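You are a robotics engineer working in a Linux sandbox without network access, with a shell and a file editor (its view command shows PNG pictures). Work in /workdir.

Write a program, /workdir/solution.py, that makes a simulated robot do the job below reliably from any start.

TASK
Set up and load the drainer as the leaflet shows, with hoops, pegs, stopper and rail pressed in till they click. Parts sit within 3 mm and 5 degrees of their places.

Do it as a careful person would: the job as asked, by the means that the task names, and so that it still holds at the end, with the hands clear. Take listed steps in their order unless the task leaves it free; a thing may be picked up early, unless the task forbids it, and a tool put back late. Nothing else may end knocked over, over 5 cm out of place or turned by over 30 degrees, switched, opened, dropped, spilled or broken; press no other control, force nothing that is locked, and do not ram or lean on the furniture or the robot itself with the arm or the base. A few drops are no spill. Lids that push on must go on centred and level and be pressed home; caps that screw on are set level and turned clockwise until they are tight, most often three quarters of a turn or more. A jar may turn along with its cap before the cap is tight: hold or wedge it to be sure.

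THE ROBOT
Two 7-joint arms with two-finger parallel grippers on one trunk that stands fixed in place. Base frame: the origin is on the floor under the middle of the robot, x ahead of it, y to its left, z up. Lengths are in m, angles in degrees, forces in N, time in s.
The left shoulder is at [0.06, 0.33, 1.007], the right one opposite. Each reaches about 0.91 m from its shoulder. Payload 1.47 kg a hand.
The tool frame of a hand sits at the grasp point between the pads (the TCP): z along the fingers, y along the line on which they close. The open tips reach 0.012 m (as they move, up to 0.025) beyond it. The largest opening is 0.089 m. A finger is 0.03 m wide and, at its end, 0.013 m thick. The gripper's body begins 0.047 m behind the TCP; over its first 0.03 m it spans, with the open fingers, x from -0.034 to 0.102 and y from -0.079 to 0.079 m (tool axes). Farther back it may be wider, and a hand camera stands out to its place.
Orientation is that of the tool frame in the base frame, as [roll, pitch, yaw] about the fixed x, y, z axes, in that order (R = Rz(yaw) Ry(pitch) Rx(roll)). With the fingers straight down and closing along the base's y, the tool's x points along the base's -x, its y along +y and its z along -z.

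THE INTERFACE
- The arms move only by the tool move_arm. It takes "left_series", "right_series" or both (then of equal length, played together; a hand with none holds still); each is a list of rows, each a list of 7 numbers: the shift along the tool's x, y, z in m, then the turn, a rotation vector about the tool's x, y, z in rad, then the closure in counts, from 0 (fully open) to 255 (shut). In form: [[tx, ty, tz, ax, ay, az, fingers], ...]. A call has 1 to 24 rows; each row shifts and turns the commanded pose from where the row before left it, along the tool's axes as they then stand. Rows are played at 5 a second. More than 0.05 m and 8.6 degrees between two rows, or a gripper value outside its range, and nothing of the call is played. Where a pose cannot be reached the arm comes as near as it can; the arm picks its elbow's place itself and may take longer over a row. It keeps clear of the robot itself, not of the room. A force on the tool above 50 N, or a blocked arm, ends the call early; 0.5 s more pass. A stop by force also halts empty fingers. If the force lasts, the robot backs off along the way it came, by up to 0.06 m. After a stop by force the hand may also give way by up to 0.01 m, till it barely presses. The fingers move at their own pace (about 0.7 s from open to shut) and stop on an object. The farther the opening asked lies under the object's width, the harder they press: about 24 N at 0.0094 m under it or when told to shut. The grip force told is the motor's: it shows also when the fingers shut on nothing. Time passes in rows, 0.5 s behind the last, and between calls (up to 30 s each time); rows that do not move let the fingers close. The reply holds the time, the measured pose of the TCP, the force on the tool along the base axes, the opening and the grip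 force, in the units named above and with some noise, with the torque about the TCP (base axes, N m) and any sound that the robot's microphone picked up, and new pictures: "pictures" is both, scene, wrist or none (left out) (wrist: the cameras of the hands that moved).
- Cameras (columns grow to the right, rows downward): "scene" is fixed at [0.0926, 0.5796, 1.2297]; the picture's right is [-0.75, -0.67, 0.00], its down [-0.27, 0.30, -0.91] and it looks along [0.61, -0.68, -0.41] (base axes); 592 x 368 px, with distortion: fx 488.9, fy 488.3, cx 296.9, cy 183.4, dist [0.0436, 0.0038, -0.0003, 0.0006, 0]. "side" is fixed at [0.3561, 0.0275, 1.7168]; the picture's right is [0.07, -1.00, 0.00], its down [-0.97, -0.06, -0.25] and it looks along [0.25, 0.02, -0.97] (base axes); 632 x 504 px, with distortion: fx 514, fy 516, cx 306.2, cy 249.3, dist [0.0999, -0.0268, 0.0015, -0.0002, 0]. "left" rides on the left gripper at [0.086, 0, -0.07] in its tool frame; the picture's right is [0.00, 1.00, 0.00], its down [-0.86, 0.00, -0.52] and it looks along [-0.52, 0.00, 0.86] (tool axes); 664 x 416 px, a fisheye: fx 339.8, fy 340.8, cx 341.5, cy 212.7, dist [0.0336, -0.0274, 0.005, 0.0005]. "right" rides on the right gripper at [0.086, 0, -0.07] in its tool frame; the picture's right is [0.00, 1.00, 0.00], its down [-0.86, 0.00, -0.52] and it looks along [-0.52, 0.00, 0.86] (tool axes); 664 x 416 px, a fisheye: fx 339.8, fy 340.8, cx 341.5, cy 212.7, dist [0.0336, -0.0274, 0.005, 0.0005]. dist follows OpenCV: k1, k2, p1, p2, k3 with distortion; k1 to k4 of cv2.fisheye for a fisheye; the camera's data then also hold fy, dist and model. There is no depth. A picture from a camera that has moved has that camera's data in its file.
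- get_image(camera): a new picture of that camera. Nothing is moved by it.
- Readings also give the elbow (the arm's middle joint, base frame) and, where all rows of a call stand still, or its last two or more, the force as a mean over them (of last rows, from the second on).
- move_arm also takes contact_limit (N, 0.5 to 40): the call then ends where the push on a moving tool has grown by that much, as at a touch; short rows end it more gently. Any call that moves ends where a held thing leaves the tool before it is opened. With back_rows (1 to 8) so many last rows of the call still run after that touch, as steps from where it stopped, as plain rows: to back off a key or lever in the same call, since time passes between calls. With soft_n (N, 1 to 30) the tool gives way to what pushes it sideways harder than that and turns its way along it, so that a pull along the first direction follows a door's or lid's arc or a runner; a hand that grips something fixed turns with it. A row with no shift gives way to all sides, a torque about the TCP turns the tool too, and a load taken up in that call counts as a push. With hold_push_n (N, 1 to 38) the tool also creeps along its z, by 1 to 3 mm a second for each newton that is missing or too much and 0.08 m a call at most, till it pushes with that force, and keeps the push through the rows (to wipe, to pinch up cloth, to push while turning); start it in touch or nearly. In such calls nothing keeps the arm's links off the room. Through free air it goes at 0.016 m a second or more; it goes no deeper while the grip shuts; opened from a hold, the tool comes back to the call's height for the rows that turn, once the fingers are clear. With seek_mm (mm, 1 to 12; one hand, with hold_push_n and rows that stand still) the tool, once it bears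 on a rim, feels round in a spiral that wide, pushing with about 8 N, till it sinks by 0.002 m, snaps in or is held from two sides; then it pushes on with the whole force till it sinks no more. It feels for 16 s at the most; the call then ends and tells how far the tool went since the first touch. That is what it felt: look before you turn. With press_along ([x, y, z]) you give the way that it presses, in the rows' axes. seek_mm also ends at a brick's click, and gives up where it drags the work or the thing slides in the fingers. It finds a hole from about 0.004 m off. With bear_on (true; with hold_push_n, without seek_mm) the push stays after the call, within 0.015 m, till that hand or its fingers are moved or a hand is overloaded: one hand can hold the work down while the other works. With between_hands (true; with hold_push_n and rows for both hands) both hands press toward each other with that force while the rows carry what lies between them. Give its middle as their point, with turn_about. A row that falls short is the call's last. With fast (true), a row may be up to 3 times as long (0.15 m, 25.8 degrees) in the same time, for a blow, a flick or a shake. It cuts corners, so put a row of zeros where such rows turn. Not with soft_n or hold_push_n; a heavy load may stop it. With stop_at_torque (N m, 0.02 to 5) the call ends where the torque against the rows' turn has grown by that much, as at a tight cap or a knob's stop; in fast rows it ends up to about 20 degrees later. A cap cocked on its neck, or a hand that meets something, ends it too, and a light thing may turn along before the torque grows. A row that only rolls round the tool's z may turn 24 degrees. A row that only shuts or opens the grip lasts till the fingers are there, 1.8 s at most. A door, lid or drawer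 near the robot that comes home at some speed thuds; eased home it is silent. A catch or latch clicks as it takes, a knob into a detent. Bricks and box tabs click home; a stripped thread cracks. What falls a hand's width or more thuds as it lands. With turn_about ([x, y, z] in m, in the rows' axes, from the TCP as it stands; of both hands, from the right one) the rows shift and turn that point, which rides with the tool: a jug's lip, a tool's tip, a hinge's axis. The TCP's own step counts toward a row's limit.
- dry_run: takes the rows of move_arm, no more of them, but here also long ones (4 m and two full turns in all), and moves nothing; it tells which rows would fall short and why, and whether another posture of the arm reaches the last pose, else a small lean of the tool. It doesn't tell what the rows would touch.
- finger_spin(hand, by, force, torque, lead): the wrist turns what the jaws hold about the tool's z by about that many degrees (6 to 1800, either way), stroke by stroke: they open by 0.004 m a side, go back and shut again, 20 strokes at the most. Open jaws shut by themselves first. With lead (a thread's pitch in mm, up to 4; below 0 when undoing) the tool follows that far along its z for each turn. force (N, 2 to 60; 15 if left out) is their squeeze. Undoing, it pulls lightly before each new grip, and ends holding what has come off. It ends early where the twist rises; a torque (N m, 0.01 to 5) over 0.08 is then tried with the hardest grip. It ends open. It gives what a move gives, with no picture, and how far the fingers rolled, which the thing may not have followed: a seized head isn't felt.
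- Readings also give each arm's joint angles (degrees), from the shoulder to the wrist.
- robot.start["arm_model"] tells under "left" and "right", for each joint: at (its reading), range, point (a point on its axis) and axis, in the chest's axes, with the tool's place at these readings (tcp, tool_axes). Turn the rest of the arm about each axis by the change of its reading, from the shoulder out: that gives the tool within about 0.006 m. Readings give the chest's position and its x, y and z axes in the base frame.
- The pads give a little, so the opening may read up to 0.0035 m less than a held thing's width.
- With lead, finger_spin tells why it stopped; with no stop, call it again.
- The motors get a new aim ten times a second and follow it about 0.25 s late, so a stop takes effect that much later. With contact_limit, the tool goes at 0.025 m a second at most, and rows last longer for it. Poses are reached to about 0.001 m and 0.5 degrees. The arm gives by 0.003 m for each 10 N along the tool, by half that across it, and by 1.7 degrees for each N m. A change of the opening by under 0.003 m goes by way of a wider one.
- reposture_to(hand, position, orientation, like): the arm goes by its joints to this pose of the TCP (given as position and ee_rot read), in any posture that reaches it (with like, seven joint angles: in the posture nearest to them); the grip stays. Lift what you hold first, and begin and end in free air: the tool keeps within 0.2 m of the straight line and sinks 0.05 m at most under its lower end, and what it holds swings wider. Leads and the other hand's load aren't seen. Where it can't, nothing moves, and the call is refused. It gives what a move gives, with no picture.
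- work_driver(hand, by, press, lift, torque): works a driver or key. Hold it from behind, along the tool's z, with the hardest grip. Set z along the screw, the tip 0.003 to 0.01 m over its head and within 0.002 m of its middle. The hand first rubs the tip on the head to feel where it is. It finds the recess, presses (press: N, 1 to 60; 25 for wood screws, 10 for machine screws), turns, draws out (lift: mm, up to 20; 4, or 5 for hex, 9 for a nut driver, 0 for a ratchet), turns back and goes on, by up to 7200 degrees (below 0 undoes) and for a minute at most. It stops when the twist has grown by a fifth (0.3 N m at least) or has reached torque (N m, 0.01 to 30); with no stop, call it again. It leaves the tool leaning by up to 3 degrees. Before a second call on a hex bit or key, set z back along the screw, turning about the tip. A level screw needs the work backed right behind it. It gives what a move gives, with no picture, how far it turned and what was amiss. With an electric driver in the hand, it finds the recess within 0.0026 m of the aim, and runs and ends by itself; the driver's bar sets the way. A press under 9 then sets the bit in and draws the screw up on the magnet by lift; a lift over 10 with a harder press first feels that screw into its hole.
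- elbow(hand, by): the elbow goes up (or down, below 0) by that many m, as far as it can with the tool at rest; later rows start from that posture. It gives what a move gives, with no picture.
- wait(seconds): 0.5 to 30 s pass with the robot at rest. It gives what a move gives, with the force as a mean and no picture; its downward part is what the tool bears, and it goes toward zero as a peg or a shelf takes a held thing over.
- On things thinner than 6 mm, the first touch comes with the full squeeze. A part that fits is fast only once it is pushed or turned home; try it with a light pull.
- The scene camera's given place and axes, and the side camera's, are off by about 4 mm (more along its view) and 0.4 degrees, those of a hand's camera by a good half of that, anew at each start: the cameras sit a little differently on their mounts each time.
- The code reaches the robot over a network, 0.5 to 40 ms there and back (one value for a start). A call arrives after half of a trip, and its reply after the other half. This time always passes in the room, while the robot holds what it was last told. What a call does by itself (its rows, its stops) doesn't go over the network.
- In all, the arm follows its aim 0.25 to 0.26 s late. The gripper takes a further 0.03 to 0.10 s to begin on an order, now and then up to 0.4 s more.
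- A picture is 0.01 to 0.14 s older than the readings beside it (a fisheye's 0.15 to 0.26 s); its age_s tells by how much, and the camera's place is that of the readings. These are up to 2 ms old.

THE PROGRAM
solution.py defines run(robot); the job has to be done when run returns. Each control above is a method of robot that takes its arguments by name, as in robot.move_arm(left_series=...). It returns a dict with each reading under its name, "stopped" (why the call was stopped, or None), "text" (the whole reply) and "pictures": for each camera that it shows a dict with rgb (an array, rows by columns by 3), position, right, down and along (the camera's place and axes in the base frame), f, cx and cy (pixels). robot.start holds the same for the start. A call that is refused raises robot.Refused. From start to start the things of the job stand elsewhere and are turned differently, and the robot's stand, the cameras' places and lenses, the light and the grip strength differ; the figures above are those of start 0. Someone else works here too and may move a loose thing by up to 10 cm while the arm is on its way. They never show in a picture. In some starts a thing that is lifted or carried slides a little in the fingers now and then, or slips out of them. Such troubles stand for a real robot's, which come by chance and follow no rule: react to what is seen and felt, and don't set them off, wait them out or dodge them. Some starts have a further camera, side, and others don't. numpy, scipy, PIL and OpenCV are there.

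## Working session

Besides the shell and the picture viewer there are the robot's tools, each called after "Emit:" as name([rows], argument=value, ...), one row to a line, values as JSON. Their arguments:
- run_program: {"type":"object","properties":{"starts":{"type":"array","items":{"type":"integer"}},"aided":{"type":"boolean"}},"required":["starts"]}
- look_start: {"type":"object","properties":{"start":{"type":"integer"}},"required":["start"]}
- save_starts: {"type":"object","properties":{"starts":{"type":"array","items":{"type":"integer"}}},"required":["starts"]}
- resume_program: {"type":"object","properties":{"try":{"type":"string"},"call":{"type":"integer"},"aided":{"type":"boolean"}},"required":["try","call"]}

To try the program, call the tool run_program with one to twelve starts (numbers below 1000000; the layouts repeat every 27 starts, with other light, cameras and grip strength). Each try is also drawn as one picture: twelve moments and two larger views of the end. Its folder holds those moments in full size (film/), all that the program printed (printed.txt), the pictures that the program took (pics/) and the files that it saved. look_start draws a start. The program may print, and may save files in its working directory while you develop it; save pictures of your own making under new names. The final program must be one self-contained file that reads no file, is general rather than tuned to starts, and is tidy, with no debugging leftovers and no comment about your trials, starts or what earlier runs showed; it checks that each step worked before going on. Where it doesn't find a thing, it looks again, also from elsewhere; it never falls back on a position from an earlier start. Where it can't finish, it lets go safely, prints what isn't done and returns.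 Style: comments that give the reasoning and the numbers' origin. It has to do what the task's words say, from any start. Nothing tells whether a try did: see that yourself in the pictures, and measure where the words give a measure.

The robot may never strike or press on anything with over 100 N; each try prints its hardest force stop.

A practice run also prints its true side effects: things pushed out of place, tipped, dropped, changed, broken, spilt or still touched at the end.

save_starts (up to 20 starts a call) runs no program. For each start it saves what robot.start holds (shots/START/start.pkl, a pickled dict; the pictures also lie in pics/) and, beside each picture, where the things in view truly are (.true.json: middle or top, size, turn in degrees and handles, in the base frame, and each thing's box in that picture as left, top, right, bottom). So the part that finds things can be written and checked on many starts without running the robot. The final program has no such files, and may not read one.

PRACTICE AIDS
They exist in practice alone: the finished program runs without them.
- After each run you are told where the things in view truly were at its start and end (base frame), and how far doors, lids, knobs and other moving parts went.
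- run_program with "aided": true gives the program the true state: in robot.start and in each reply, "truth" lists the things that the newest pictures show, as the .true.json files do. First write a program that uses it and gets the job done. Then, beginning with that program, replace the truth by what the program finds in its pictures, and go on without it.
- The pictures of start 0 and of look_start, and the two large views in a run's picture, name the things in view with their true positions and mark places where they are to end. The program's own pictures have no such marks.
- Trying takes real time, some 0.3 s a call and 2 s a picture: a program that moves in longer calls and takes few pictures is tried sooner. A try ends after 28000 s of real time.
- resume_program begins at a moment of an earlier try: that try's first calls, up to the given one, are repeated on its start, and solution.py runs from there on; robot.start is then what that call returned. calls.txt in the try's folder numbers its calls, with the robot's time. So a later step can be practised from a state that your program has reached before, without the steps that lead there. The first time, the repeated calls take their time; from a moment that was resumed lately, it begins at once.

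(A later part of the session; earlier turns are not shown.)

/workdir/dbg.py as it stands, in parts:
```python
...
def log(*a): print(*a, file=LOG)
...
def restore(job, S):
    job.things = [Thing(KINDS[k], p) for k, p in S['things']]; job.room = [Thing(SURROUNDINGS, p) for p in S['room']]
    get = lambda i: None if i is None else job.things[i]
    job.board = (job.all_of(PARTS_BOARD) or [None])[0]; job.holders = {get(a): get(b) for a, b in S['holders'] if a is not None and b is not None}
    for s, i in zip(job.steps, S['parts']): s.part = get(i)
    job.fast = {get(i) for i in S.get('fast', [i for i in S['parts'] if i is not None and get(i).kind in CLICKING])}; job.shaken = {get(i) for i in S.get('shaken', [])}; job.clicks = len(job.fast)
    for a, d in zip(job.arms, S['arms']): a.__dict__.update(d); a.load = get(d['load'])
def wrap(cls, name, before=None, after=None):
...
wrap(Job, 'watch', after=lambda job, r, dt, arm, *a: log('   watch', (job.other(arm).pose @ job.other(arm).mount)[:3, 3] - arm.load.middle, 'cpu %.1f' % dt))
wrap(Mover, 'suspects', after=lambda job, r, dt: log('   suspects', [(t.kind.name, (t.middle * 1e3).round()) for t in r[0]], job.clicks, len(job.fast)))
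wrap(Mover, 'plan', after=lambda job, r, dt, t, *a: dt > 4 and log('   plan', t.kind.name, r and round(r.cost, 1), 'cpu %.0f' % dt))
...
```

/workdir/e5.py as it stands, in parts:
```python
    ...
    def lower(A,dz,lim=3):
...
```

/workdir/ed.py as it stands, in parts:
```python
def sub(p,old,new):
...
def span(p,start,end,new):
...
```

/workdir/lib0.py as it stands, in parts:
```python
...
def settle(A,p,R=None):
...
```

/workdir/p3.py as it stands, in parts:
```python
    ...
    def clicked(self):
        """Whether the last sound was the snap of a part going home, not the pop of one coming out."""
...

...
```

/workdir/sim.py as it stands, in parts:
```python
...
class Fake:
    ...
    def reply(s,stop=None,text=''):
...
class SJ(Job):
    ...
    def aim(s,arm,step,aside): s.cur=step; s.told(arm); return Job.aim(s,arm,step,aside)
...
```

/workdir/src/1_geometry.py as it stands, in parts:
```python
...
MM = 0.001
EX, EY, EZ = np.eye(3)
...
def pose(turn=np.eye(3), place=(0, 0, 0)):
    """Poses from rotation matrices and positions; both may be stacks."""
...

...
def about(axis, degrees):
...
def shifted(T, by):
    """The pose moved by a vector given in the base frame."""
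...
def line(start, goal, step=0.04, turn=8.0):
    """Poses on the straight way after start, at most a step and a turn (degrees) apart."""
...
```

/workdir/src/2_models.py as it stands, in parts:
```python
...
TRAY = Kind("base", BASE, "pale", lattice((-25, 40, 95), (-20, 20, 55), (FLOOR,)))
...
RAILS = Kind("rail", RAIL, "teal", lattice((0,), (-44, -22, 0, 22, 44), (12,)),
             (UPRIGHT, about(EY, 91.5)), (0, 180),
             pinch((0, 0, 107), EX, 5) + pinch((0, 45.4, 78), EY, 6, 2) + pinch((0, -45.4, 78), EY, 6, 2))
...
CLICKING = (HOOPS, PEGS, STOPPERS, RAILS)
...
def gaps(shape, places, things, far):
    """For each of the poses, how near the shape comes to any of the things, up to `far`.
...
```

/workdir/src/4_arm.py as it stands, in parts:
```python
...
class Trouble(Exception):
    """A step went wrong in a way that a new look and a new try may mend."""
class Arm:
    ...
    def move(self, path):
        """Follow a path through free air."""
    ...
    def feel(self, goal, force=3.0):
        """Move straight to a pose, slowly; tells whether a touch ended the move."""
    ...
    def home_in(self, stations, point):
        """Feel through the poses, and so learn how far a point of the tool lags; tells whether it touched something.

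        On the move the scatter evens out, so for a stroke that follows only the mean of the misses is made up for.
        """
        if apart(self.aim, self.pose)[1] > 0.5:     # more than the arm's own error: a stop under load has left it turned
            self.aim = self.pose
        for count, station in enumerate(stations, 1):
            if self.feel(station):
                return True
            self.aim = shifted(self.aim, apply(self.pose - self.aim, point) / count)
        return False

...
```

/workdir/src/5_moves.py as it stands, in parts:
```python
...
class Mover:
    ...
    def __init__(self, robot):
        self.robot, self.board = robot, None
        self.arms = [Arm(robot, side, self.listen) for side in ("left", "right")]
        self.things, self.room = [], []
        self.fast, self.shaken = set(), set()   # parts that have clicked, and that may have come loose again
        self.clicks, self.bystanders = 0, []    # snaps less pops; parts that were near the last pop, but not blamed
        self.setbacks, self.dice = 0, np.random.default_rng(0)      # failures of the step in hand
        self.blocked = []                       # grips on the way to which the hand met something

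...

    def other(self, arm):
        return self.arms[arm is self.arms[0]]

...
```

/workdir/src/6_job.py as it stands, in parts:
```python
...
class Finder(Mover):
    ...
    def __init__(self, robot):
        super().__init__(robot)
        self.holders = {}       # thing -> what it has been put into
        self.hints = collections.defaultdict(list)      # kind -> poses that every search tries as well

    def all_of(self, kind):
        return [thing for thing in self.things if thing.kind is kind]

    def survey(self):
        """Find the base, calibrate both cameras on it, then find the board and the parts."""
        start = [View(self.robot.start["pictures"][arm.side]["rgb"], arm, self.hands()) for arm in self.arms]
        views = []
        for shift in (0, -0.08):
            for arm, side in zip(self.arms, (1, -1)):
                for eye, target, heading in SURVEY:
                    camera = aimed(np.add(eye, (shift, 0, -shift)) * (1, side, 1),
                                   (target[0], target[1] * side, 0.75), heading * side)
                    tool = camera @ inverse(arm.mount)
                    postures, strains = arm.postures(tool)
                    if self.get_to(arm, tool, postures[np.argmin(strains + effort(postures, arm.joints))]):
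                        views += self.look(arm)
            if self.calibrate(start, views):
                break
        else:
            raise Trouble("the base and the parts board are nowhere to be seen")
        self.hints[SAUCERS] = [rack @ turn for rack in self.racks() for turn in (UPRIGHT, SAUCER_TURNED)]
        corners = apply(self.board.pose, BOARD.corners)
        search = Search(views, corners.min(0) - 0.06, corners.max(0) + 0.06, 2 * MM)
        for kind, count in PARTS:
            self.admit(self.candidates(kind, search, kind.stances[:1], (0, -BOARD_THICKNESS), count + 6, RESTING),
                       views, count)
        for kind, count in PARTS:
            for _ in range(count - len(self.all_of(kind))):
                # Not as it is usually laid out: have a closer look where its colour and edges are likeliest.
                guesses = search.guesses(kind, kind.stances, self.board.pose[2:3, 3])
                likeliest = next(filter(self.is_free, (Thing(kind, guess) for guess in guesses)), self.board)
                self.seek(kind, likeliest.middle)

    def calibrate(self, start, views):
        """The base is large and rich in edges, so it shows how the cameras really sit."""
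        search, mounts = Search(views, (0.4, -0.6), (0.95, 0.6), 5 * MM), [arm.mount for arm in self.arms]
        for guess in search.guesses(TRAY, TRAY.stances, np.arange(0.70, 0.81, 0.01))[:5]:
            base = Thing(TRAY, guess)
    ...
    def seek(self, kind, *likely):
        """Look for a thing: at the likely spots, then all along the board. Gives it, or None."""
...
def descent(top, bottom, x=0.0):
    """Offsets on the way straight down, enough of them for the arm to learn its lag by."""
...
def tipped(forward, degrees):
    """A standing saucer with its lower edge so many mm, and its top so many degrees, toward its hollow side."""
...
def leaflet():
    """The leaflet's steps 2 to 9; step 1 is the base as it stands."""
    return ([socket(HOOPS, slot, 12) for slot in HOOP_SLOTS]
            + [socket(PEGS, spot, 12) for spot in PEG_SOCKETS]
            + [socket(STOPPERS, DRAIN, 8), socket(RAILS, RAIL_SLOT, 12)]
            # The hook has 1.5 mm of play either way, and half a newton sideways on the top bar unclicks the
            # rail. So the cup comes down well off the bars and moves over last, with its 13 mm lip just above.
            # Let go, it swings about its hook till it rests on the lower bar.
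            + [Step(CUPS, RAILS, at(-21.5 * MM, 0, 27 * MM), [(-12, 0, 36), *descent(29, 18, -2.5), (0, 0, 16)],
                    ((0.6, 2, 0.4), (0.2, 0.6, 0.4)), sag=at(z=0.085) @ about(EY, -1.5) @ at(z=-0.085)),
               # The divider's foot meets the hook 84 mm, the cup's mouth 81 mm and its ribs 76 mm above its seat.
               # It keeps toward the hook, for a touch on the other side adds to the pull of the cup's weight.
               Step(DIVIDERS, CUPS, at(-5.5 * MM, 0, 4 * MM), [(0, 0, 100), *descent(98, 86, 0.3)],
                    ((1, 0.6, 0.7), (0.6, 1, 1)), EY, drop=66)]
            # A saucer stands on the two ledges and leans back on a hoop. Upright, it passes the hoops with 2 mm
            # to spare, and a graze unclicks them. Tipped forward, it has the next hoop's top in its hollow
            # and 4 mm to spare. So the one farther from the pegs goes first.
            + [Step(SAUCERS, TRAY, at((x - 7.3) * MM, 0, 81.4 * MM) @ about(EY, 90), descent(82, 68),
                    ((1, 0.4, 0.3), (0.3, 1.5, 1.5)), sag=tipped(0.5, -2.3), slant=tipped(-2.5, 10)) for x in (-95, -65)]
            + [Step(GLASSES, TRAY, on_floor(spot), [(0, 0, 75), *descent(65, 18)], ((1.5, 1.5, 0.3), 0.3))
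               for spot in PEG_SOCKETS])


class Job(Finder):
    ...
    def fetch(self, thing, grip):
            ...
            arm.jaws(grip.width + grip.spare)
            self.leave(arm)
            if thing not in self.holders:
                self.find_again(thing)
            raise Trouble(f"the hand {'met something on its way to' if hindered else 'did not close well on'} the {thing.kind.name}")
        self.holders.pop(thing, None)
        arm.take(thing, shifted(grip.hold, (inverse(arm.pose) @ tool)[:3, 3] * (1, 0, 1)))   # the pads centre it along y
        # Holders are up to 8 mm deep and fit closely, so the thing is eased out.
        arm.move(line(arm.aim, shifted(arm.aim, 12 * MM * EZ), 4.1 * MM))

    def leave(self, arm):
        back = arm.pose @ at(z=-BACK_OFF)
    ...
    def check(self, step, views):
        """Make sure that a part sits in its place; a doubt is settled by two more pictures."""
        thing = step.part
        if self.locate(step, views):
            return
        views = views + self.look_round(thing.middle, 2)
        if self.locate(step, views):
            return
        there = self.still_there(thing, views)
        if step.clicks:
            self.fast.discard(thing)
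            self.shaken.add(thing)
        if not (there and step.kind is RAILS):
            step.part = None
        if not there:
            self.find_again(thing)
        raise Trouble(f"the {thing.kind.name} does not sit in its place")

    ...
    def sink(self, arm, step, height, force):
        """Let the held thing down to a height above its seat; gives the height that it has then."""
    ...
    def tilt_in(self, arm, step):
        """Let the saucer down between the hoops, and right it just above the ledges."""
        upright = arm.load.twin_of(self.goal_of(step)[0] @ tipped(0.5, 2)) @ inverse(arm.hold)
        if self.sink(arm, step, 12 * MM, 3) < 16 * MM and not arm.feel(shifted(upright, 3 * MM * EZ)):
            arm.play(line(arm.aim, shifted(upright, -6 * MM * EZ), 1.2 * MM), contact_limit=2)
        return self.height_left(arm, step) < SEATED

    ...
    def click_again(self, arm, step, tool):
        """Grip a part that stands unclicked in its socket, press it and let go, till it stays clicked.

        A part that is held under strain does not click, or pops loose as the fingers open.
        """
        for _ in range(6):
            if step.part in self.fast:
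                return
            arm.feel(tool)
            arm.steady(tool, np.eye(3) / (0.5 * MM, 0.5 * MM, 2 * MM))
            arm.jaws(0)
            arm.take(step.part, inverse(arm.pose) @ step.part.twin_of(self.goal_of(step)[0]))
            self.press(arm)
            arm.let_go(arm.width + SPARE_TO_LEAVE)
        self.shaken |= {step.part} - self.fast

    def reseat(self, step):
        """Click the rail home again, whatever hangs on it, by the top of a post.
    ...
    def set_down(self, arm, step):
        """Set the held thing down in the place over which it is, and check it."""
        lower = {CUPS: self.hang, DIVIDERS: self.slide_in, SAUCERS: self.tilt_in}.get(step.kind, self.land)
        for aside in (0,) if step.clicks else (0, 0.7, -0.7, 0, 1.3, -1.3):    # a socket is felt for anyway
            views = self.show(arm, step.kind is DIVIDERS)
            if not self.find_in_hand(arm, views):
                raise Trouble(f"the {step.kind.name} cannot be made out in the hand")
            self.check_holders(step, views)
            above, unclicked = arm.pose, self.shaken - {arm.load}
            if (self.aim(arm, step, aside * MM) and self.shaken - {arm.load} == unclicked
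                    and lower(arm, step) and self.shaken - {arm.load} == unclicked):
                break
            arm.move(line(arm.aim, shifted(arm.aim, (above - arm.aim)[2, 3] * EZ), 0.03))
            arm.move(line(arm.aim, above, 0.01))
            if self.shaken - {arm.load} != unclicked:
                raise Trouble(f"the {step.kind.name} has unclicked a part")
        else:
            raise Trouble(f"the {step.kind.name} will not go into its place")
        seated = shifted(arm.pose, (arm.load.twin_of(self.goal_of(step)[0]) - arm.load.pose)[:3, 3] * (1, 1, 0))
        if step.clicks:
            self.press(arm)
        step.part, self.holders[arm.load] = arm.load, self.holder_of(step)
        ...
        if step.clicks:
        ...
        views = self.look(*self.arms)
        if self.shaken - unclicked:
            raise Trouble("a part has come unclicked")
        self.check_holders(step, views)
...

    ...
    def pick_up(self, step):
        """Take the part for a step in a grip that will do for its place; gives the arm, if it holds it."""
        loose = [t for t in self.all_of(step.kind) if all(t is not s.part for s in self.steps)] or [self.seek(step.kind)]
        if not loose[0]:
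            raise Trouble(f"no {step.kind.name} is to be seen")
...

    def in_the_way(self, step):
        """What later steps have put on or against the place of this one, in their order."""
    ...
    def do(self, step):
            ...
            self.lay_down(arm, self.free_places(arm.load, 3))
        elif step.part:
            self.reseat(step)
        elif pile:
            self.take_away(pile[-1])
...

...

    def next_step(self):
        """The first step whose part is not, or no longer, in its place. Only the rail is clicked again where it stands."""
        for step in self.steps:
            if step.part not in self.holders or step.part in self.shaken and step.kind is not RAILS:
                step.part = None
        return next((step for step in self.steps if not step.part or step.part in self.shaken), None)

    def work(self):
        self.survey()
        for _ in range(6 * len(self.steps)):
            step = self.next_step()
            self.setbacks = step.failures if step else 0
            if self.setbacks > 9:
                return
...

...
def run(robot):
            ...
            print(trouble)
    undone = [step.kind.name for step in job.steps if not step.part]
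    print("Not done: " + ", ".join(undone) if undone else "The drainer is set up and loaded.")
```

```bash
cd /workdir && cp -r src src_bak_ctx9 && cat > e1.py <<'E'
from ed import *
span(5, "        self.fast, self.shaken = set(), set()", "    def other(self, arm):", '''        self.holders = {}                       # thing -> what it has been put into
        self.tales = {frozenset(): 0}           # the parts that may be the clicked ones -> how unlikely that is
        self.setbacks, self.dice = 0, np.random.default_rng(0)      # failures of the step in hand
        self.blocked = []                       # grips on the way to which the hand met something

    @property
    def fast(self):
        """The parts that are clicked in every likely tale."""
        return frozenset.intersection(*(tale for tale, odds in self.tales.items() if odds < 1.5))

    @property
    def shaken(self):
        """The parts that stand in their sockets, but may not be clicked."""
        return {part for part in self.holders if part.kind in CLICKING} - self.fast

    def retell(self, tales):
        """Go on with these (tale, odds), counted from the likeliest; the far-fetched ones are dropped."""
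        tales = sorted(tales, key=lambda pair: -pair[1])
        if tales:
            self.tales = {tale: odds - tales[-1][1] for tale, odds in tales if odds < tales[-1][1] + 12}

    def listen(self, reply):
        """A snap is a part going home, a pop one coming loose. Which part, only later sounds may settle."""
        heard = " ".join(text for text in reply["text"].splitlines() if text.startswith("heard"))
        for sound in re.findall("snap|pop", heard):
            held = [arm.load for arm in self.arms]
            self.retell((tale ^ {part}, odds + remote + 3 * (sound == "snap" and part not in held))
                        for part, remote in self.suspects().items() for tale, odds in self.tales.items()
                        if (part in tale) == (sound == "pop"))

    def loosen(self, part, sureness):
        """Take note that a part seems to be unclicked; its pop may have gone unheard."""
        self.retell([(tale, odds + sureness * (part in tale)) for tale, odds in self.tales.items()]
                    + [(tale - {part}, odds + 2.5) for tale, odds in self.tales.items()])

    def suspects(self):
        """For each part that clicks, how unlikely it is that a hand has just pushed it, itself or through loose things."""
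        parts = [thing for thing in self.things if thing.kind in CLICKING]
        fixed = [self.board, *(part for part in parts if part in self.holders)]
        loose = [thing for thing in self.things if thing.kind is not TRAY and thing not in fixed]
        pushers = [(arm.shape, arm.trail) for arm in self.arms]
        for pusher in pushers:
            for thing in [t for t in loose if gaps(*pusher, [t], 6 * MM).min() < 6 * MM]:
                loose.remove(thing)
                pushers.append((thing.shape, thing.pose[None]))
        distances = {part: min(gaps(*pusher, [part], 0.2).min() for pusher in pushers) for part in parts}
        return {part: 0 if distance < 6 * MM else 3 + distance / 0.02 for part, distance in distances.items()}

''')
sub(6, '''        self.holders = {}       # thing -> what it has been put into
''', '')
sub(6, '''            self.fast.discard(thing)
            self.shaken.add(thing)
''', '''            self.loosen(thing, 4)
''')
sub(6, '''        self.shaken |= {step.part} - self.fast
''', '')
sub(6, '''        arm.move(line(arm.aim, shifted(arm.aim, 12 * MM * EZ), 4.1 * MM))
''', '''        arm.move(line(arm.aim, shifted(arm.aim, 12 * MM * EZ), 4.1 * MM))
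        self.loosen(thing, np.inf)
''')
span(6, "            above, unclicked = arm.pose", "        else:\n            raise Trouble(f\"the {step.kind.name} will not go", '''            above, clicked = arm.pose, self.fast
            if self.aim(arm, step, aside * MM) and clicked <= self.fast and lower(arm, step) and clicked <= self.fast:
                break
            arm.move(line(arm.aim, shifted(arm.aim, (above - arm.aim)[2, 3] * EZ), 0.03))
            arm.move(line(arm.aim, above, 0.01))
            if clicked - self.fast:
                raise Trouble(f"the {step.kind.name} has unclicked a part")
''')
sub(6, '''        if self.shaken - unclicked:
''', '''        if clicked - self.fast or step.part in self.shaken:
''')
sub(6, '''        loose = [t for t in self.all_of(step.kind) if all(t is not s.part for s in self.steps)] or [self.seek(step.kind)]
''', '''        taken = [other.part for other in self.steps if other is not step]
        loose = [t for t in self.all_of(step.kind) if t not in taken] or [self.seek(step.kind)]
''')
sub(6, '''        elif step.part:
            self.reseat(step)
''', '''        elif step.part and step.kind is RAILS:
            self.reseat(step)
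''')
span(6, "    def next_step(self):", "    def work(self):", '''    def next_step(self):
        """The first step whose part is not, or no longer, in its place.

        Of the parts that may be unclicked, one that is free goes first: if it is the culprit, it clears the others.
        """
        for step in self.steps:
            if step.part not in self.holders:
                step.part = None
        waiting = [step for step in self.steps if not step.part or step.part in self.shaken]
        free = (step for step in waiting if step.kind is waiting[0].kind and step.clicks and not self.in_the_way(step))
        return next(itertools.chain(free, waiting), None)

''')
sub(6, '''    undone = [step.kind.name for step in job.steps if not step.part]
''', '''    undone = [step.kind.name for step in job.steps if step.part not in job.holders or step.part in job.shaken]
''')
# saucer
sub(6, '''about(EY, 90), descent(82, 68),
                    ((1, 0.4, 0.3), (0.3, 1.5, 1.5)), sag=tipped(0.5, -2.3), slant=tipped(-2.5, 10)) for x in (-95, -65)]''',
'''about(EY, 90), descent(86, 72) + descent(68, 12),
                    ((1, 0.4, 0.3), (0.3, 1.5, 1.5)), sag=tipped(0.5, -2.3), slant=tipped(-3.5, 12)) for x in (-95, -65)]''')
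sub(6, '''        """Let the saucer down between the hoops, and right it just above the ledges."""''', '''        """Right the saucer just above the ledges, and stand it on them."""''')
sub(6, '''        if self.sink(arm, step, 12 * MM, 3) < 16 * MM and not arm.feel(shifted(upright, 3 * MM * EZ)):''', '''        if not arm.feel(shifted(upright, 3 * MM * EZ)):''')
sub(4, '''        On the move the scatter evens out, so for a stroke that follows only the mean of the misses is made up for.
''', '''        The lag drifts by a millimetre in 5 cm and scatters by half of that, so a running mean of it is made up for.
''')
sub(4, "point) / count)", "point) / min(count, 3))")
sub('dbg.py', "job.shaken = {get(i) for i in S.get('shaken', [])}; job.clicks = len(job.fast)", "job.tales = {frozenset(F): 0}")
sub('dbg.py', "job.fast = {get(i)", "F = {get(i)")
sub('dbg.py', """wrap(Mover, 'suspects', after=lambda job, r, dt: log('   suspects', [(t.kind.name, (t.middle * 1e3).round()) for t in r[0]], job.clicks, len(job.fast)))""",
"""def _nm(job, t): return t.kind.name[0] + str(job.all_of(t.kind).index(t) if t in job.things else '?')
wrap(Mover, 'suspects', after=lambda job, r, dt: log('   suspects', {_nm(job, t): round(float(v), 1) for t, v in r.items() if v < 7}))
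def _tales(job, r, dt, *a):
    best = sorted(job.tales.items(), key=lambda p: p[1])
    s = [(' '.join(sorted(_nm(job, t) for t in tale)), round(float(o), 1)) for tale, o in best[:4]]
    if s != getattr(job, '_said', None): log('   tales', s, len(best))
    job._said = s
wrap(Mover, 'retell', after=_tales)""")
E
python3 e1.py && grep -n "shaken\|\.fast\|clicks\b" src/*.py dbg.py sim.py | cut -c1-170; cat ed.py
```

```text
src/5_moves.py:56:    def shaken(self):
src/5_moves.py:58:        return {part for part in self.holders if part.kind in CLICKING} - self.fast
src/5_moves.py:81:        """For each part that clicks, how unlikely it is that a hand has just pushed it, itself or through loose things."""
src/6_job.py:195:        if thing in self.shaken:        # unclicked, it can lean by 7 degrees in its socket
src/6_job.py:245:        self.kind, self.holder, self.place, self.clicks = kind, holder, place, kind in CLICKING
src/6_job.py:274:            # The hook has 1.5 mm of play either way, and half a newton sideways on the top bar unclicks the
src/6_job.py:284:            # to spare, and a graze unclicks them. Tipped forward, it has the next hoop's top in its hollow
src/6_job.py:428:        good = seen and distance < (2.2 if step.kind is GLASSES else 3) * MM and angle < (2.5 if step.clicks else 5)
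src/6_job.py:429:        if good and step.clicks:        # then it sits exactly on its seat
src/6_job.py:442:        if step.clicks:
src/6_job.py:455:            if step.part and (step.kind is RAILS or not step.clicks):
src/6_job.py:483:        arm.play(shifted(arm.aim, (heights[:, None] - top) * MM * EZ), contact_limit=2.5 if step.clicks else 2)
src/6_job.py:484:        if step.clicks and self.height_left(arm, step) > SEATED:
src/6_job.py:515:        if arm.load not in self.fast:
src/6_job.py:524:            if step.part in self.fast:
src/6_job.py:550:        if step.part in self.shaken:
src/6_job.py:559:        for aside in (0,) if step.clicks else (0, 0.7, -0.7, 0, 1.3, -1.3):    # a socket is felt for anyway
src/6_job.py:564:            above, clicked = arm.pose, self.fast
src/6_job.py:565:            if self.aim(arm, step, aside * MM) and clicked <= self.fast and lower(arm, step) and clicked <= self.fast:
src/6_job.py:569:            if clicked - self.fast:
src/6_job.py:574:        if step.clicks:
src/6_job.py:578:        if step.clicks:
src/6_job.py:582:        if clicked - self.fast or step.part in self.shaken:
src/6_job.py:628:        later = dict.fromkeys(s.kind for s in self.steps[self.steps.index(step):] if not (s.clicks or s.kind is step.kind))
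src/6_job.py:638:        for part in [*self.shaken, *(t for t in self.all_of(CUPS) if t in self.holders), thing]:
src/6_job.py:724:        waiting = [step for step in self.steps if not step.part or step.part in self.shaken]
src/6_job.py:725:        free = (step for step in waiting if step.kind is waiting[0].kind and step.clicks and not self.in_the_way(step))
src/6_job.py:760:    undone = [step.kind.name for step in job.steps if step.part not in job.holders or step.part in job.shaken]
dbg.py:44:                holders=[(ix(a), ix(b)) for a, b in job.holders.items()], parts=[ix(s.part) for s in job.steps], fast=[ix(t) for t in job.fast], shaken=[ix(t) f
dbg.py:107:wrap(Job, 'press', after=lambda job, r, dt, arm: log('   press', arm.load in job.fast))
def sub(p,old,new):
    p='/workdir/src/'+[f for f in __import__('os').listdir('/workdir/src') if f.startswith(str(p))][0] if isinstance(p,int) else p
    s=open(p).read(); assert s.count(old)==1,(s.count(old),old); open(p,'w').write(s.replace(old,new))
def span(p,start,end,new):
    p='/workdir/src/'+[f for f in __import__('os').listdir('/workdir/src') if f.startswith(str(p))][0] if isinstance(p,int) else p
    s=open(p).read(); assert s.count(start)==1,(s.count(start),start); i=s.index(start); k=s.index(end,i+1) if end else len(s); open(p,'w').write(s[:i]+new+s[k:])
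```

```bash
cd /workdir && cat > e2.py <<'E'
from ed import *
sub(6, "self.loosen(thing, np.inf)", "self.loosen(thing, 20)")
sub(6, "descent(86, 72) + descent(68, 12)", "descent(82, 70) + descent(60, 12)")
sub(6, "if step.kind is waiting[0].kind and step.clicks and not self.in_the_way(step))", "if step.part and waiting[0].part and not self.in_the_way(step))")
E
python3 e2.py && cat simtwo.sh && cat mk.py && sed -n 1,80p sim.py
```

```text
export OMP_NUM_THREADS=1 OPENBLAS_NUM_THREADS=1
(for n in 0 2 4 6 8 10 12 14 16 18 20 22 24 26; do timeout 400 nice -n 19 python3 -u sim.py $n v 2>&1 | uniq; done > sb0.txt) &
(for n in 23 1 3 5 7 9 13 15 17 19 21 25; do timeout 400 nice -n 19 python3 -u sim.py $n v 2>&1 | uniq; done > sb1.txt); wait
import sys,glob,os
src=''.join(open(f).read() for f in sorted(glob.glob('/workdir/src/[0-9]_*.py')))
if len(sys.argv)>1 and sys.argv[1]=='final': pass
else:
    src+=open('/workdir/dbg.py').read()
    src+='\nONLY=[%s]'%os.environ.get('ONLY','')
    import pickle
    per={tuple(pickle.load(open('/workdir/shots/%s/start.pkl'%p.split(':')[0],'rb'))['left_position']):eval('[%s]'%p.split(':')[1]) for p in os.environ.get('PER','').split()}
    src+='\nPER=%r'%per
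    src+='\nLIMIT=%s'%os.environ.get('LIMIT','1500')
    src+='\nRESUME=%r\n'%((('/workdir/runs/'+sys.argv[1],int(sys.argv[2])) if len(sys.argv)>2 else None),)
    if os.environ.get('EXP'): src+=open('/workdir/'+os.environ['EXP']).read()
compile(src,'s','exec'); open('/workdir/solution.py','w').write(src)
"""Kinematic stand-in for the robot: checks that plans exist and how long they take."""
from dev import *
import json
np.set_printoptions(precision=2,suppress=True,linewidth=200)
def layout(s):
    T=[]
    for f in glob.glob(f'/workdir/shots/{s}/pics/*.true.json'):
        d=json.load(open(f)); T+=d if isinstance(d,list) else d['things']
    S=true_things(T)
    if not any(t.kind is PARTS_BOARD for t in S):
        y=[t for t in S if t.kind is RAILS][0].c[1]+0.185; b=Thing(PARTS_BOARD,at(0.656,y,0.752)@about(EZ,-90)); S.append(b)
    b=[t for t in S if t.kind is PARTS_BOARD][0]; b.pose=at(*b.pose[:2,3],0.752)@about(EZ,-90)
    if s==11:
        d=[t for t in S if t.kind is DIVIDERS][0]; T=about(EZ,int(os.environ.get('H',0)))@about(EY,90); d.pose=shifted(T,d.c-apply(T,d.shape.middle))
    return S
class Fake:
    class Refused(Exception): pass
    def __init__(s,n):
        s.start=pickle.load(open(f'/workdir/shots/{n}/start.pkl','rb')); s.k={h:Arm(s,h,lambda r:0) for h in('left','right')}; s.t=0; s.rep=0; s.job=None; s.worst=1
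        for a in s.k.values(): a.pose=a.forward(a.joints)[0]
    def reply(s,stop=None,text=''):
        r=dict(stopped=stop,text=text,pictures=s.start['pictures'])
        for h,a in s.k.items():
            r[h+'_position']=a.pose[:3,3]; r[h+'_ee_rot']=Rotation.from_matrix(a.pose[:3,:3]).as_euler('xyz',degrees=True); r[h+'_joint angles']=np.degrees(a.joints); r[h+'_gripper_width']=a.width
        return r
    def move_arm(s,pictures=None,contact_limit=None,**kw):
        text=''; stop=None
        for h,a in s.k.items():
            rows=kw.get(h+'_series')
            if rows is None: continue
            assert len(rows)<=24
            for r in rows:
                assert np.linalg.norm(r[:3])<=0.05 and np.degrees(np.linalg.norm(r[3:6]))<=8.6,r
                if contact_limit==13: text='heard: snap'; break
                if contact_limit in(2.5,2) and s.left(h)<0.0005: stop='touch'; break
                a.pose=a.pose@pose(spin(r[3:6]),r[:3]); a.joints,ok=a.solve(a.pose,a.joints,5); s.t+=0.2
                if not ok or (a.joints<a.limits[:,0]).any() or (a.joints>a.limits[:,1]).any(): print('   !! short',h,np.degrees(a.joints).round(),a.pose[:3,3],a.pose[:3,2],[f.name for f in __import__('traceback').extract_stack()][3:-2])
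                s.z=getattr(s,'z',0)+r[2]
                A=s.job.arms[h=='right']
                if A.load: A.load.pose=a.pose@A.hold
                d=a.distance_to(s.k['left' if h=='right' else 'right'],a.joints)
                if d<-0.02 and d<s.worst: print('   !! near',h,round(d,3),a.pose[:3,3],s.k['left' if h=='right' else 'right'].pose[:3,3],[f.name for f in __import__('traceback').extract_stack()][3:-2],s.job.next_step().kind.name)
                s.worst=min(s.worst,d)
            a.width=s.w if r[6]==255 else 0.0888-0.000349*r[6]
        s.t+=0.5
        return s.reply(stop,text)
    def left(s,h): A=s.job.arms[h=="right"]; return s.job.height_left(A,s.job.cur) if "lay_down" not in [f.name for f in __import__("traceback").extract_stack()] else apply(A.load.pose,A.load.shape.corners)[:,2].min()-0.752
    def reposture_to(s,hand,position,orientation,like):
        a=s.k[hand]; a.pose=pose(Rotation.from_euler('xyz',orientation,degrees=True).as_matrix(),position); a.joints,ok=a.solve(a.pose,np.radians(like),20); s.t+=5; s.rep+=1
        if not ok or np.isinf(a.strain(a.joints)): print('   !! reposture',np.degrees(a.joints),ok)
        return s.reply()
class SJ(Job):
    def calibrate(s,a,b):
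        s.things=layout(s.n); s.board=s.all_of(PARTS_BOARD)[0]; s.room=[Thing(SURROUNDINGS,s.board.pose)]; return True
    def candidates(s,*a): return []
    def confirm(s,*a): return True
    def audit(s,*a): pass
    def aim(s,arm,step,aside): s.cur=step; s.told(arm); return Job.aim(s,arm,step,aside)
    def fetch(s,thing,grip):
        s.robot.w=grip.width; Job.fetch(s,thing,grip); a=grip.arm
        s.note='%s %s cost %.1f w%.0f+%.0f tool z%s x%s q%s'%(thing.kind.name,a.side,grip.cost,grip.width*1e3,grip.spare*1e3,a.pose[:3,2],a.pose[:3,0],np.degrees(a.joints).round().astype(int))
    def find_in_hand(s,*a): return True
    def told(s,arm):
        lookers=s.arms; o=s.other(arm); ray=(o.pose@o.mount)[:3,3]-arm.load.middle
        if V: print('  ',s.note,'-> z',arm.pose[:3,2],'x',arm.pose[:3,0],np.degrees(arm.joints).round().astype(int),'obs',len(lookers),ray,'%.2f'%abs(unit(ray)@arm.pose[:3,1]),'t%.0f'%s.robot.t,'rep',s.robot.rep)
        s.costs.append(s.note.split()[0][:3]+s.note.split()[1][0].upper()+s.note.split()[3]+('' if len(lookers)==2 else '!'))
    def check(s,step,views): step.part.pose=s.holder_of(step).pose@step.place
if __name__=='__main__':
    V="v" in sys.argv; sys.argv=[a for a in sys.argv if a!="v"]
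    for n in map(int,sys.argv[1:]):
        t0=time.time(); r=Fake(n); j=SJ(r); r.job=j; j.n=n; j.costs=[]
        try: j.work(); j.finish()
        except Trouble as e: print('TROUBLE',e)
        print(n,'done',sum(bool(s.part) for s in j.steps),'t %.0f rep %d cpu %.0f arms %.3f'%(r.t,r.rep,time.time()-t0,r.worst),*j.costs,flush=True)
```

```bash
cd /workdir && export OMP_NUM_THREADS=1 OPENBLAS_NUM_THREADS=1 && LIMIT=2400 python3 mk.py && (timeout 300 python3 sim.py 5 | tail -3)
```

```text
5 done 13 t 580 rep 7 cpu 51 arms 0.009 hooL0.1 hooL1.0 hooR1.0 pegR0.3 pegR0.1 stoR1.3 raiR0.0 cupR0.7 divR4.3 sauL0.2 sauL0.3 glaR0.5 glaR0.4
```

Emit:
run_program(starts=[86,100,101,102,103,105,106,107], aided=true)

```text
start 86: the program ran to its end; ended at 741 s after 364 calls; force stops 0; side effects: none; picture: runs/054_start86/film.png
truly, at the start (base frame, m): drainer base middle [0.701, -0.055, 0.767], turned -90.0 degrees; hooked cutlery cup middle [0.623, -0.302, 0.796], turned -175.0 degrees; cup divider middle [0.544, -0.328, 0.756], turned 55.0 degrees; saucer middle [0.716, 0.141, 0.813], turned -90.0 degrees; saucer middle [0.716, 0.206, 0.813], turned -90.0 degrees; amber tea glass middle [0.571, 0.135, 0.788], turned -90.0 degrees; amber tea glass middle [0.571, 0.225, 0.788], turned -90.0 degrees; saucer hoop middle [0.561, 0.055, 0.791], turned -90.0 degrees; saucer hoop middle [0.561, 0.01, 0.791], turned -90.0 degrees; saucer hoop middle [0.561, -0.035, 0.791], turned -90.0 degrees; orange peg middle [0.561, -0.085, 0.781], turned -90.0 degrees; orange peg middle [0.561, -0.13, 0.781], turned -90.0 degrees; black drain stopper middle [0.773, -0.294, 0.764], turned -155.0 degrees; steel rail middle [0.711, -0.24, 0.812], turned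 -90.0 degrees; brown parts board middle [0.656, -0.055, 0.778], turned -90.0 degrees
truly, at the end (base frame, m): drainer base middle [0.7, -0.056, 0.767], turned -90.0 degrees; hooked cutlery cup middle [0.715, -0.151, 0.831], turned -90.0 degrees; cup divider middle [0.715, -0.145, 0.841], turned 91.0 degrees; saucer middle [0.699, 0.041, 0.833], turned -8.0 degrees; saucer middle [0.7, 0.011, 0.833], turned -8.0 degrees; amber tea glass middle [0.734, -0.063, 0.796], turned -120.0 degrees; amber tea glass middle [0.666, -0.063, 0.796], turned -120.0 degrees; saucer hoop middle [0.7, -0.006, 0.799], turned -89.0 degrees; saucer hoop middle [0.7, 0.024, 0.799], turned -89.0 degrees; saucer hoop middle [0.699, 0.054, 0.799], turned -90.0 degrees; orange peg middle [0.735, -0.063, 0.789], turned -90.0 degrees; orange peg middle [0.665, -0.064, 0.789], turned -90.0 degrees; black drain stopper middle [0.649, -0.131, 0.772], turned -94.0 degrees; steel rail middle [0.716, -0.173, 0.82], turned -90.0 degrees; red checked tea towel middle [0.69, 0.438, 0.759]; yellow dish cloth middle [0.746, -0.514, 0.762]
The drainer is set up and loaded.

start 100: the program ran to its end; ended at 727 s after 353 calls; force stops 0; side effects: none; picture: runs/054_start100/film.png
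truly, at the start (base frame, m): drainer base middle [0.701, -0.005, 0.767], turned -90.0 degrees; hooked cutlery cup middle [0.688, -0.271, 0.796], turned 81.0 degrees; cup divider middle [0.557, -0.303, 0.756], turned -64.0 degrees; saucer middle [0.716, 0.191, 0.813], turned -90.0 degrees; saucer middle [0.716, 0.256, 0.813], turned -90.0 degrees; amber tea glass middle [0.571, 0.185, 0.788], turned -90.0 degrees; amber tea glass middle [0.571, 0.275, 0.788], turned -90.0 degrees; saucer hoop middle [0.561, 0.105, 0.791], turned -90.0 degrees; saucer hoop middle [0.561, 0.06, 0.791], turned -90.0 degrees; saucer hoop middle [0.561, 0.015, 0.791], turned -90.0 degrees; orange peg middle [0.561, -0.035, 0.781], turned -90.0 degrees; orange peg middle [0.561, -0.08, 0.781], turned -90.0 degrees; black drain stopper middle [0.533, -0.223, 0.764], turned 122.0 degrees; steel rail middle [0.711, -0.19, 0.812], turned -90.0 degrees; yellow dish cloth middle [0.746, -0.464, 0.762]; brown parts board middle [0.656, -0.005, 0.778], turned -90.0 degrees
truly, at the end (base frame, m): drainer base middle [0.701, -0.005, 0.767], turned -90.0 degrees; hooked cutlery cup middle [0.717, -0.101, 0.831], turned -90.0 degrees; cup divider middle [0.717, -0.096, 0.841], turned 91.0 degrees; saucer middle [0.701, 0.092, 0.833], turned -12.0 degrees; saucer middle [0.701, 0.062, 0.833], turned -10.0 degrees; amber tea glass middle [0.736, -0.013, 0.796], turned -120.0 degrees; amber tea glass middle [0.667, -0.013, 0.796], turned -117.0 degrees; saucer hoop middle [0.701, 0.045, 0.799], turned -90.0 degrees; saucer hoop middle [0.701, 0.075, 0.799], turned -90.0 degrees; saucer hoop middle [0.701, 0.105, 0.799], turned -90.0 degrees; orange peg middle [0.666, -0.013, 0.789], turned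 -85.0 degrees; orange peg middle [0.736, -0.013, 0.789], turned -60.0 degrees; black drain stopper middle [0.649, -0.08, 0.772], turned 122.0 degrees; steel rail middle [0.716, -0.122, 0.82], turned -90.0 degrees; red checked tea towel middle [0.69, 0.488, 0.759]; yellow dish cloth middle [0.746, -0.464, 0.762]
The drainer is set up and loaded.

start 101: the program ran to its end; ended at 924 s after 463 calls; force stops 0; side effects: none; picture: runs/054_start101/film.png
truly, at the start (base frame, m): drainer base middle [0.701, -0.005, 0.767], turned -90.0 degrees; hooked cutlery cup middle [0.776, -0.293, 0.796], turned -115.0 degrees; cup divider middle [0.585, -0.201, 0.756], turned 83.0 degrees; saucer middle [0.716, 0.191, 0.813], turned -90.0 degrees; saucer middle [0.716, 0.256, 0.813], turned -90.0 degrees; amber tea glass middle [0.571, 0.185, 0.788], turned -90.0 degrees; amber tea glass middle [0.571, 0.275, 0.788], turned -90.0 degrees; saucer hoop middle [0.561, 0.105, 0.791], turned -90.0 degrees; saucer hoop middle [0.561, 0.06, 0.791], turned -90.0 degrees; saucer hoop middle [0.561, 0.015, 0.791], turned -90.0 degrees; orange peg middle [0.561, -0.035, 0.781], turned -90.0 degrees; orange peg middle [0.561, -0.08, 0.781], turned -90.0 degrees; black drain stopper middle [0.621, -0.31, 0.764], turned -49.0 degrees; steel rail middle [0.711, -0.19, 0.812], turned -90.0 degrees; brown parts board middle [0.656, -0.005, 0.778], turned -90.0 degrees; yellow dish cloth middle [0.746, -0.464, 0.762]
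truly, at the end (base frame, m): drainer base middle [0.701, -0.005, 0.767], turned -90.0 degrees; hooked cutlery cup middle [0.717, -0.101, 0.831], turned -90.0 degrees; cup divider middle [0.717, -0.095, 0.841], turned 91.0 degrees; saucer middle [0.7, 0.091, 0.833], turned -12.0 degrees; saucer middle [0.7, 0.061, 0.833], turned -8.0 degrees; amber tea glass middle [0.736, -0.013, 0.796], turned -119.0 degrees; amber tea glass middle [0.666, -0.014, 0.796], turned -104.0 degrees; saucer hoop middle [0.7, 0.045, 0.799], turned -90.0 degrees; saucer hoop middle [0.7, 0.075, 0.799], turned -90.0 degrees; saucer hoop middle [0.7, 0.105, 0.799], turned -89.0 degrees; orange peg middle [0.666, -0.013, 0.789], turned -86.0 degrees; orange peg middle [0.736, -0.013, 0.789], turned -60.0 degrees; black drain stopper middle [0.649, -0.081, 0.772], turned -19.0 degrees; steel rail middle [0.716, -0.122, 0.82], turned -90.0 degrees; red checked tea towel middle [0.69, 0.488, 0.759]; yellow dish cloth middle [0.746, -0.464, 0.762]
cup: the rail does not sit in its place
divider: the divider has unclicked a part
The drainer is set up and loaded.

start 102: the program ran to its end; ended at 676 s after 341 calls; force stops 0; side effects: none; picture: runs/054_start102/film.png
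truly, at the start (base frame, m): drainer base middle [0.701, -0.005, 0.767], turned -90.0 degrees; hooked cutlery cup middle [0.615, -0.298, 0.796], turned -70.0 degrees; cup divider middle [0.614, -0.195, 0.756], turned -172.0 degrees; saucer middle [0.716, 0.191, 0.813], turned -90.0 degrees; saucer middle [0.716, 0.256, 0.813], turned -90.0 degrees; amber tea glass middle [0.571, 0.185, 0.788], turned -90.0 degrees; amber tea glass middle [0.571, 0.275, 0.788], turned -90.0 degrees; saucer hoop middle [0.561, 0.105, 0.791], turned -90.0 degrees; saucer hoop middle [0.561, 0.06, 0.791], turned -90.0 degrees; saucer hoop middle [0.561, 0.015, 0.791], turned -90.0 degrees; orange peg middle [0.561, -0.035, 0.781], turned -90.0 degrees; orange peg middle [0.561, -0.08, 0.781], turned -90.0 degrees; black drain stopper middle [0.525, -0.093, 0.764], turned -109.0 degrees; steel rail middle [0.711, -0.19, 0.812], turned -90.0 degrees; brown parts board middle [0.656, -0.005, 0.778], turned -90.0 degrees
truly, at the end (base frame, m): drainer base middle [0.701, -0.005, 0.767], turned -90.0 degrees; hooked cutlery cup middle [0.717, -0.101, 0.831], turned -90.0 degrees; cup divider middle [0.716, -0.094, 0.841], turned 90.0 degrees; saucer middle [0.701, 0.092, 0.833], turned -12.0 degrees; saucer middle [0.701, 0.062, 0.833], turned -9.0 degrees; amber tea glass middle [0.736, -0.012, 0.796], turned -119.0 degrees; amber tea glass middle [0.667, -0.013, 0.796], turned -118.0 degrees; saucer hoop middle [0.701, 0.045, 0.799], turned -90.0 degrees; saucer hoop middle [0.701, 0.075, 0.799], turned -90.0 degrees; saucer hoop middle [0.701, 0.105, 0.799], turned -90.0 degrees; orange peg middle [0.666, -0.013, 0.789], turned -89.0 degrees; orange peg middle [0.736, -0.013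, 0.789], turned -60.0 degrees; black drain stopper middle [0.649, -0.08, 0.772], turned -109.0 degrees; steel rail middle [0.716, -0.122, 0.82], turned -90.0 degrees; red checked tea towel middle [0.69, 0.488, 0.759]; yellow dish cloth middle [0.746, -0.464, 0.762]
The drainer is set up and loaded.

start 103: the program ran to its end; ended at 775 s after 384 calls; force stops 0; side effects: none; picture: runs/054_start103/film.png
truly, at the start (base frame, m): drainer base middle [0.701, -0.005, 0.767], turned -90.0 degrees; hooked cutlery cup middle [0.685, -0.281, 0.796], turned 163.0 degrees; cup divider middle [0.542, -0.179, 0.756], turned -146.0 degrees; saucer middle [0.716, 0.191, 0.813], turned -90.0 degrees; saucer middle [0.716, 0.256, 0.813], turned -90.0 degrees; amber tea glass middle [0.571, 0.185, 0.788], turned -90.0 degrees; amber tea glass middle [0.571, 0.275, 0.788], turned -90.0 degrees; saucer hoop middle [0.561, 0.105, 0.791], turned -90.0 degrees; saucer hoop middle [0.561, 0.06, 0.791], turned -90.0 degrees; saucer hoop middle [0.561, 0.015, 0.791], turned -90.0 degrees; orange peg middle [0.561, -0.035, 0.781], turned -90.0 degrees; orange peg middle [0.561, -0.08, 0.781], turned -90.0 degrees; black drain stopper middle [0.621, -0.251, 0.764], turned 178.0 degrees; steel rail middle [0.711, -0.19, 0.812], turned -90.0 degrees; brown parts board middle [0.656, -0.005, 0.778], turned -90.0 degrees
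truly, at the end (base frame, m): drainer base middle [0.701, -0.005, 0.767], turned -90.0 degrees; hooked cutlery cup middle [0.715, -0.101, 0.831], turned -90.0 degrees; cup divider middle [0.715, -0.095, 0.841], turned 90.0 degrees; saucer middle [0.701, 0.092, 0.833], turned -13.0 degrees; saucer middle [0.701, 0.062, 0.833], turned -18.0 degrees; amber tea glass middle [0.737, -0.013, 0.796], turned -116.0 degrees; amber tea glass middle [0.667, -0.014, 0.796], turned -104.0 degrees; saucer hoop middle [0.701, 0.045, 0.799], turned -89.0 degrees; saucer hoop middle [0.701, 0.075, 0.799], turned -90.0 degrees; saucer hoop middle [0.701, 0.105, 0.799], turned -90.0 degrees; orange peg middle [0.666, -0.013, 0.789], turned -89.0 degrees; orange peg middle [0.736, -0.013, 0.789], turned -60.0 degrees; black drain stopper middle [0.649, -0.08, 0.772], turned -153.0 degrees; steel rail middle [0.716, -0.122, 0.82], turned -90.0 degrees; red checked tea towel middle [0.69, 0.488, 0.759]; yellow dish cloth middle [0.746, -0.464, 0.762]
stopper: the stopper has left the right hand
glass: the glass has left the right hand
The drainer is set up and loaded.

start 105: the program ran to its end; ended at 724 s after 357 calls; force stops 0; side effects: none; picture: runs/054_start105/film.png
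truly, at the start (base frame, m): drainer base middle [0.701, -0.005, 0.767], turned -90.0 degrees; hooked cutlery cup middle [0.71, -0.289, 0.796], turned -63.0 degrees; cup divider middle [0.621, -0.288, 0.756], turned 60.0 degrees; saucer middle [0.716, 0.191, 0.813], turned -90.0 degrees; saucer middle [0.716, 0.256, 0.813], turned -90.0 degrees; amber tea glass middle [0.571, 0.185, 0.788], turned -90.0 degrees; amber tea glass middle [0.571, 0.275, 0.788], turned -90.0 degrees; saucer hoop middle [0.561, 0.105, 0.791], turned -90.0 degrees; saucer hoop middle [0.561, 0.06, 0.791], turned -90.0 degrees; saucer hoop middle [0.561, 0.015, 0.791], turned -90.0 degrees; orange peg middle [0.561, -0.035, 0.781], turned -90.0 degrees; orange peg middle [0.561, -0.08, 0.781], turned -90.0 degrees; black drain stopper middle [0.613, -0.202, 0.764], turned 63.0 degrees; steel rail middle [0.711, -0.19, 0.812], turned -90.0 degrees; brown parts board middle [0.656, -0.005, 0.778], turned -90.0 degrees
truly, at the end (base frame, m): drainer base middle [0.701, -0.005, 0.767], turned -90.0 degrees; hooked cutlery cup middle [0.717, -0.101, 0.831], turned -90.0 degrees; cup divider middle [0.717, -0.096, 0.841], turned 89.0 degrees; saucer middle [0.701, 0.091, 0.833], turned -8.0 degrees; saucer middle [0.701, 0.061, 0.833], turned -13.0 degrees; amber tea glass middle [0.736, -0.013, 0.796], turned -106.0 degrees; amber tea glass middle [0.666, -0.014, 0.796], turned -119.0 degrees; saucer hoop middle [0.701, 0.045, 0.799], turned -90.0 degrees; saucer hoop middle [0.701, 0.075, 0.799], turned -90.0 degrees; saucer hoop middle [0.701, 0.105, 0.799], turned -90.0 degrees; orange peg middle [0.666, -0.013, 0.789], turned -71.0 degrees; orange peg middle [0.736, -0.013, 0.789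], turned -60.0 degrees; black drain stopper middle [0.649, -0.08, 0.772], turned 63.0 degrees; steel rail middle [0.716, -0.122, 0.82], turned -90.0 degrees; red checked tea towel middle [0.69, 0.488, 0.759]; yellow dish cloth middle [0.746, -0.464, 0.762]
The drainer is set up and loaded.

start 106: the program ran to its end; ended at 809 s after 389 calls; force stops 0; side effects: none; picture: runs/054_start106/film.png
truly, at the start (base frame, m): drainer base middle [0.701, -0.005, 0.767], turned -90.0 degrees; hooked cutlery cup middle [0.746, -0.27, 0.796], turned 22.0 degrees; cup divider middle [0.57, -0.193, 0.756], turned 108.0 degrees; saucer middle [0.716, 0.191, 0.813], turned -90.0 degrees; saucer middle [0.716, 0.256, 0.813], turned -90.0 degrees; amber tea glass middle [0.571, 0.185, 0.788], turned -90.0 degrees; amber tea glass middle [0.571, 0.275, 0.788], turned -90.0 degrees; saucer hoop middle [0.561, 0.105, 0.791], turned -90.0 degrees; saucer hoop middle [0.561, 0.06, 0.791], turned -90.0 degrees; saucer hoop middle [0.561, 0.015, 0.791], turned -90.0 degrees; orange peg middle [0.561, -0.035, 0.781], turned -90.0 degrees; orange peg middle [0.561, -0.08, 0.781], turned -90.0 degrees; black drain stopper middle [0.64, -0.279, 0.764], turned -112.0 degrees; steel rail middle [0.711, -0.19, 0.812], turned -90.0 degrees; brown parts board middle [0.656, -0.005, 0.778], turned -90.0 degrees
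truly, at the end (base frame, m): drainer base middle [0.701, -0.005, 0.767], turned -90.0 degrees; hooked cutlery cup middle [0.716, -0.101, 0.831], turned -90.0 degrees; cup divider middle [0.716, -0.095, 0.841], turned 90.0 degrees; saucer middle [0.701, 0.092, 0.833], turned -10.0 degrees; saucer middle [0.701, 0.062, 0.833], turned -12.0 degrees; amber tea glass middle [0.736, -0.013, 0.796], turned -119.0 degrees; amber tea glass middle [0.667, -0.013, 0.796], turned -120.0 degrees; saucer hoop middle [0.701, 0.045, 0.799], turned -90.0 degrees; saucer hoop middle [0.701, 0.075, 0.799], turned -90.0 degrees; saucer hoop middle [0.701, 0.105, 0.799], turned -90.0 degrees; orange peg middle [0.666, -0.013, 0.789], turned -90.0 degrees; orange peg middle [0.736, -0.013, 0.789], turned -60.0 degrees; black drain stopper middle [0.649, -0.08, 0.772], turned -81.0 degrees; steel rail middle [0.716, -0.122, 0.82], turned -90.0 degrees; red checked tea towel middle [0.69, 0.488, 0.759]; yellow dish cloth middle [0.746, -0.464, 0.762]
cup: a part has come unclicked
The drainer is set up and loaded.

start 107: the program ran to its end; ended at 754 s after 359 calls; force stops 0; side effects: none; picture: runs/054_start107/film.png
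truly, at the start (base frame, m): drainer base middle [0.701, -0.005, 0.767], turned -90.0 degrees; hooked cutlery cup middle [0.667, -0.292, 0.796], turned -127.0 degrees; cup divider middle [0.548, -0.273, 0.756], turned 16.0 degrees; saucer middle [0.716, 0.191, 0.813], turned -90.0 degrees; saucer middle [0.716, 0.256, 0.813], turned -90.0 degrees; amber tea glass middle [0.571, 0.185, 0.788], turned -90.0 degrees; amber tea glass middle [0.571, 0.275, 0.788], turned -90.0 degrees; saucer hoop middle [0.561, 0.105, 0.791], turned -90.0 degrees; saucer hoop middle [0.561, 0.06, 0.791], turned -90.0 degrees; saucer hoop middle [0.561, 0.015, 0.791], turned -90.0 degrees; orange peg middle [0.561, -0.035, 0.781], turned -90.0 degrees; orange peg middle [0.561, -0.08, 0.781], turned -90.0 degrees; black drain stopper middle [0.526, -0.209, 0.764], turned 28.0 degrees; steel rail middle [0.711, -0.19, 0.812], turned -90.0 degrees; brown parts board middle [0.656, -0.005, 0.778], turned -90.0 degrees
truly, at the end (base frame, m): drainer base middle [0.7, -0.006, 0.767], turned -90.0 degrees; hooked cutlery cup middle [0.714, -0.101, 0.831], turned -90.0 degrees; cup divider middle [0.714, -0.094, 0.841], turned 90.0 degrees; saucer middle [0.7, 0.091, 0.833], turned -5.0 degrees; saucer middle [0.7, 0.061, 0.833], turned -12.0 degrees; amber tea glass middle [0.735, -0.013, 0.796], turned -76.0 degrees; amber tea glass middle [0.665, -0.014, 0.796], turned -105.0 degrees; saucer hoop middle [0.7, 0.044, 0.799], turned -90.0 degrees; saucer hoop middle [0.7, 0.074, 0.799], turned -90.0 degrees; saucer hoop middle [0.7, 0.104, 0.799], turned -90.0 degrees; orange peg middle [0.665, -0.014, 0.789], turned -81.0 degrees; orange peg middle [0.735, -0.014, 0.789], turned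 -57.0 degrees; black drain stopper middle [0.648, -0.08, 0.772], turned 28.0 degrees; steel rail middle [0.715, -0.123, 0.82], turned -90.0 degrees; red checked tea towel middle [0.69, 0.488, 0.759]; yellow dish cloth middle [0.746, -0.464, 0.762]
The drainer is set up and loaded.
```

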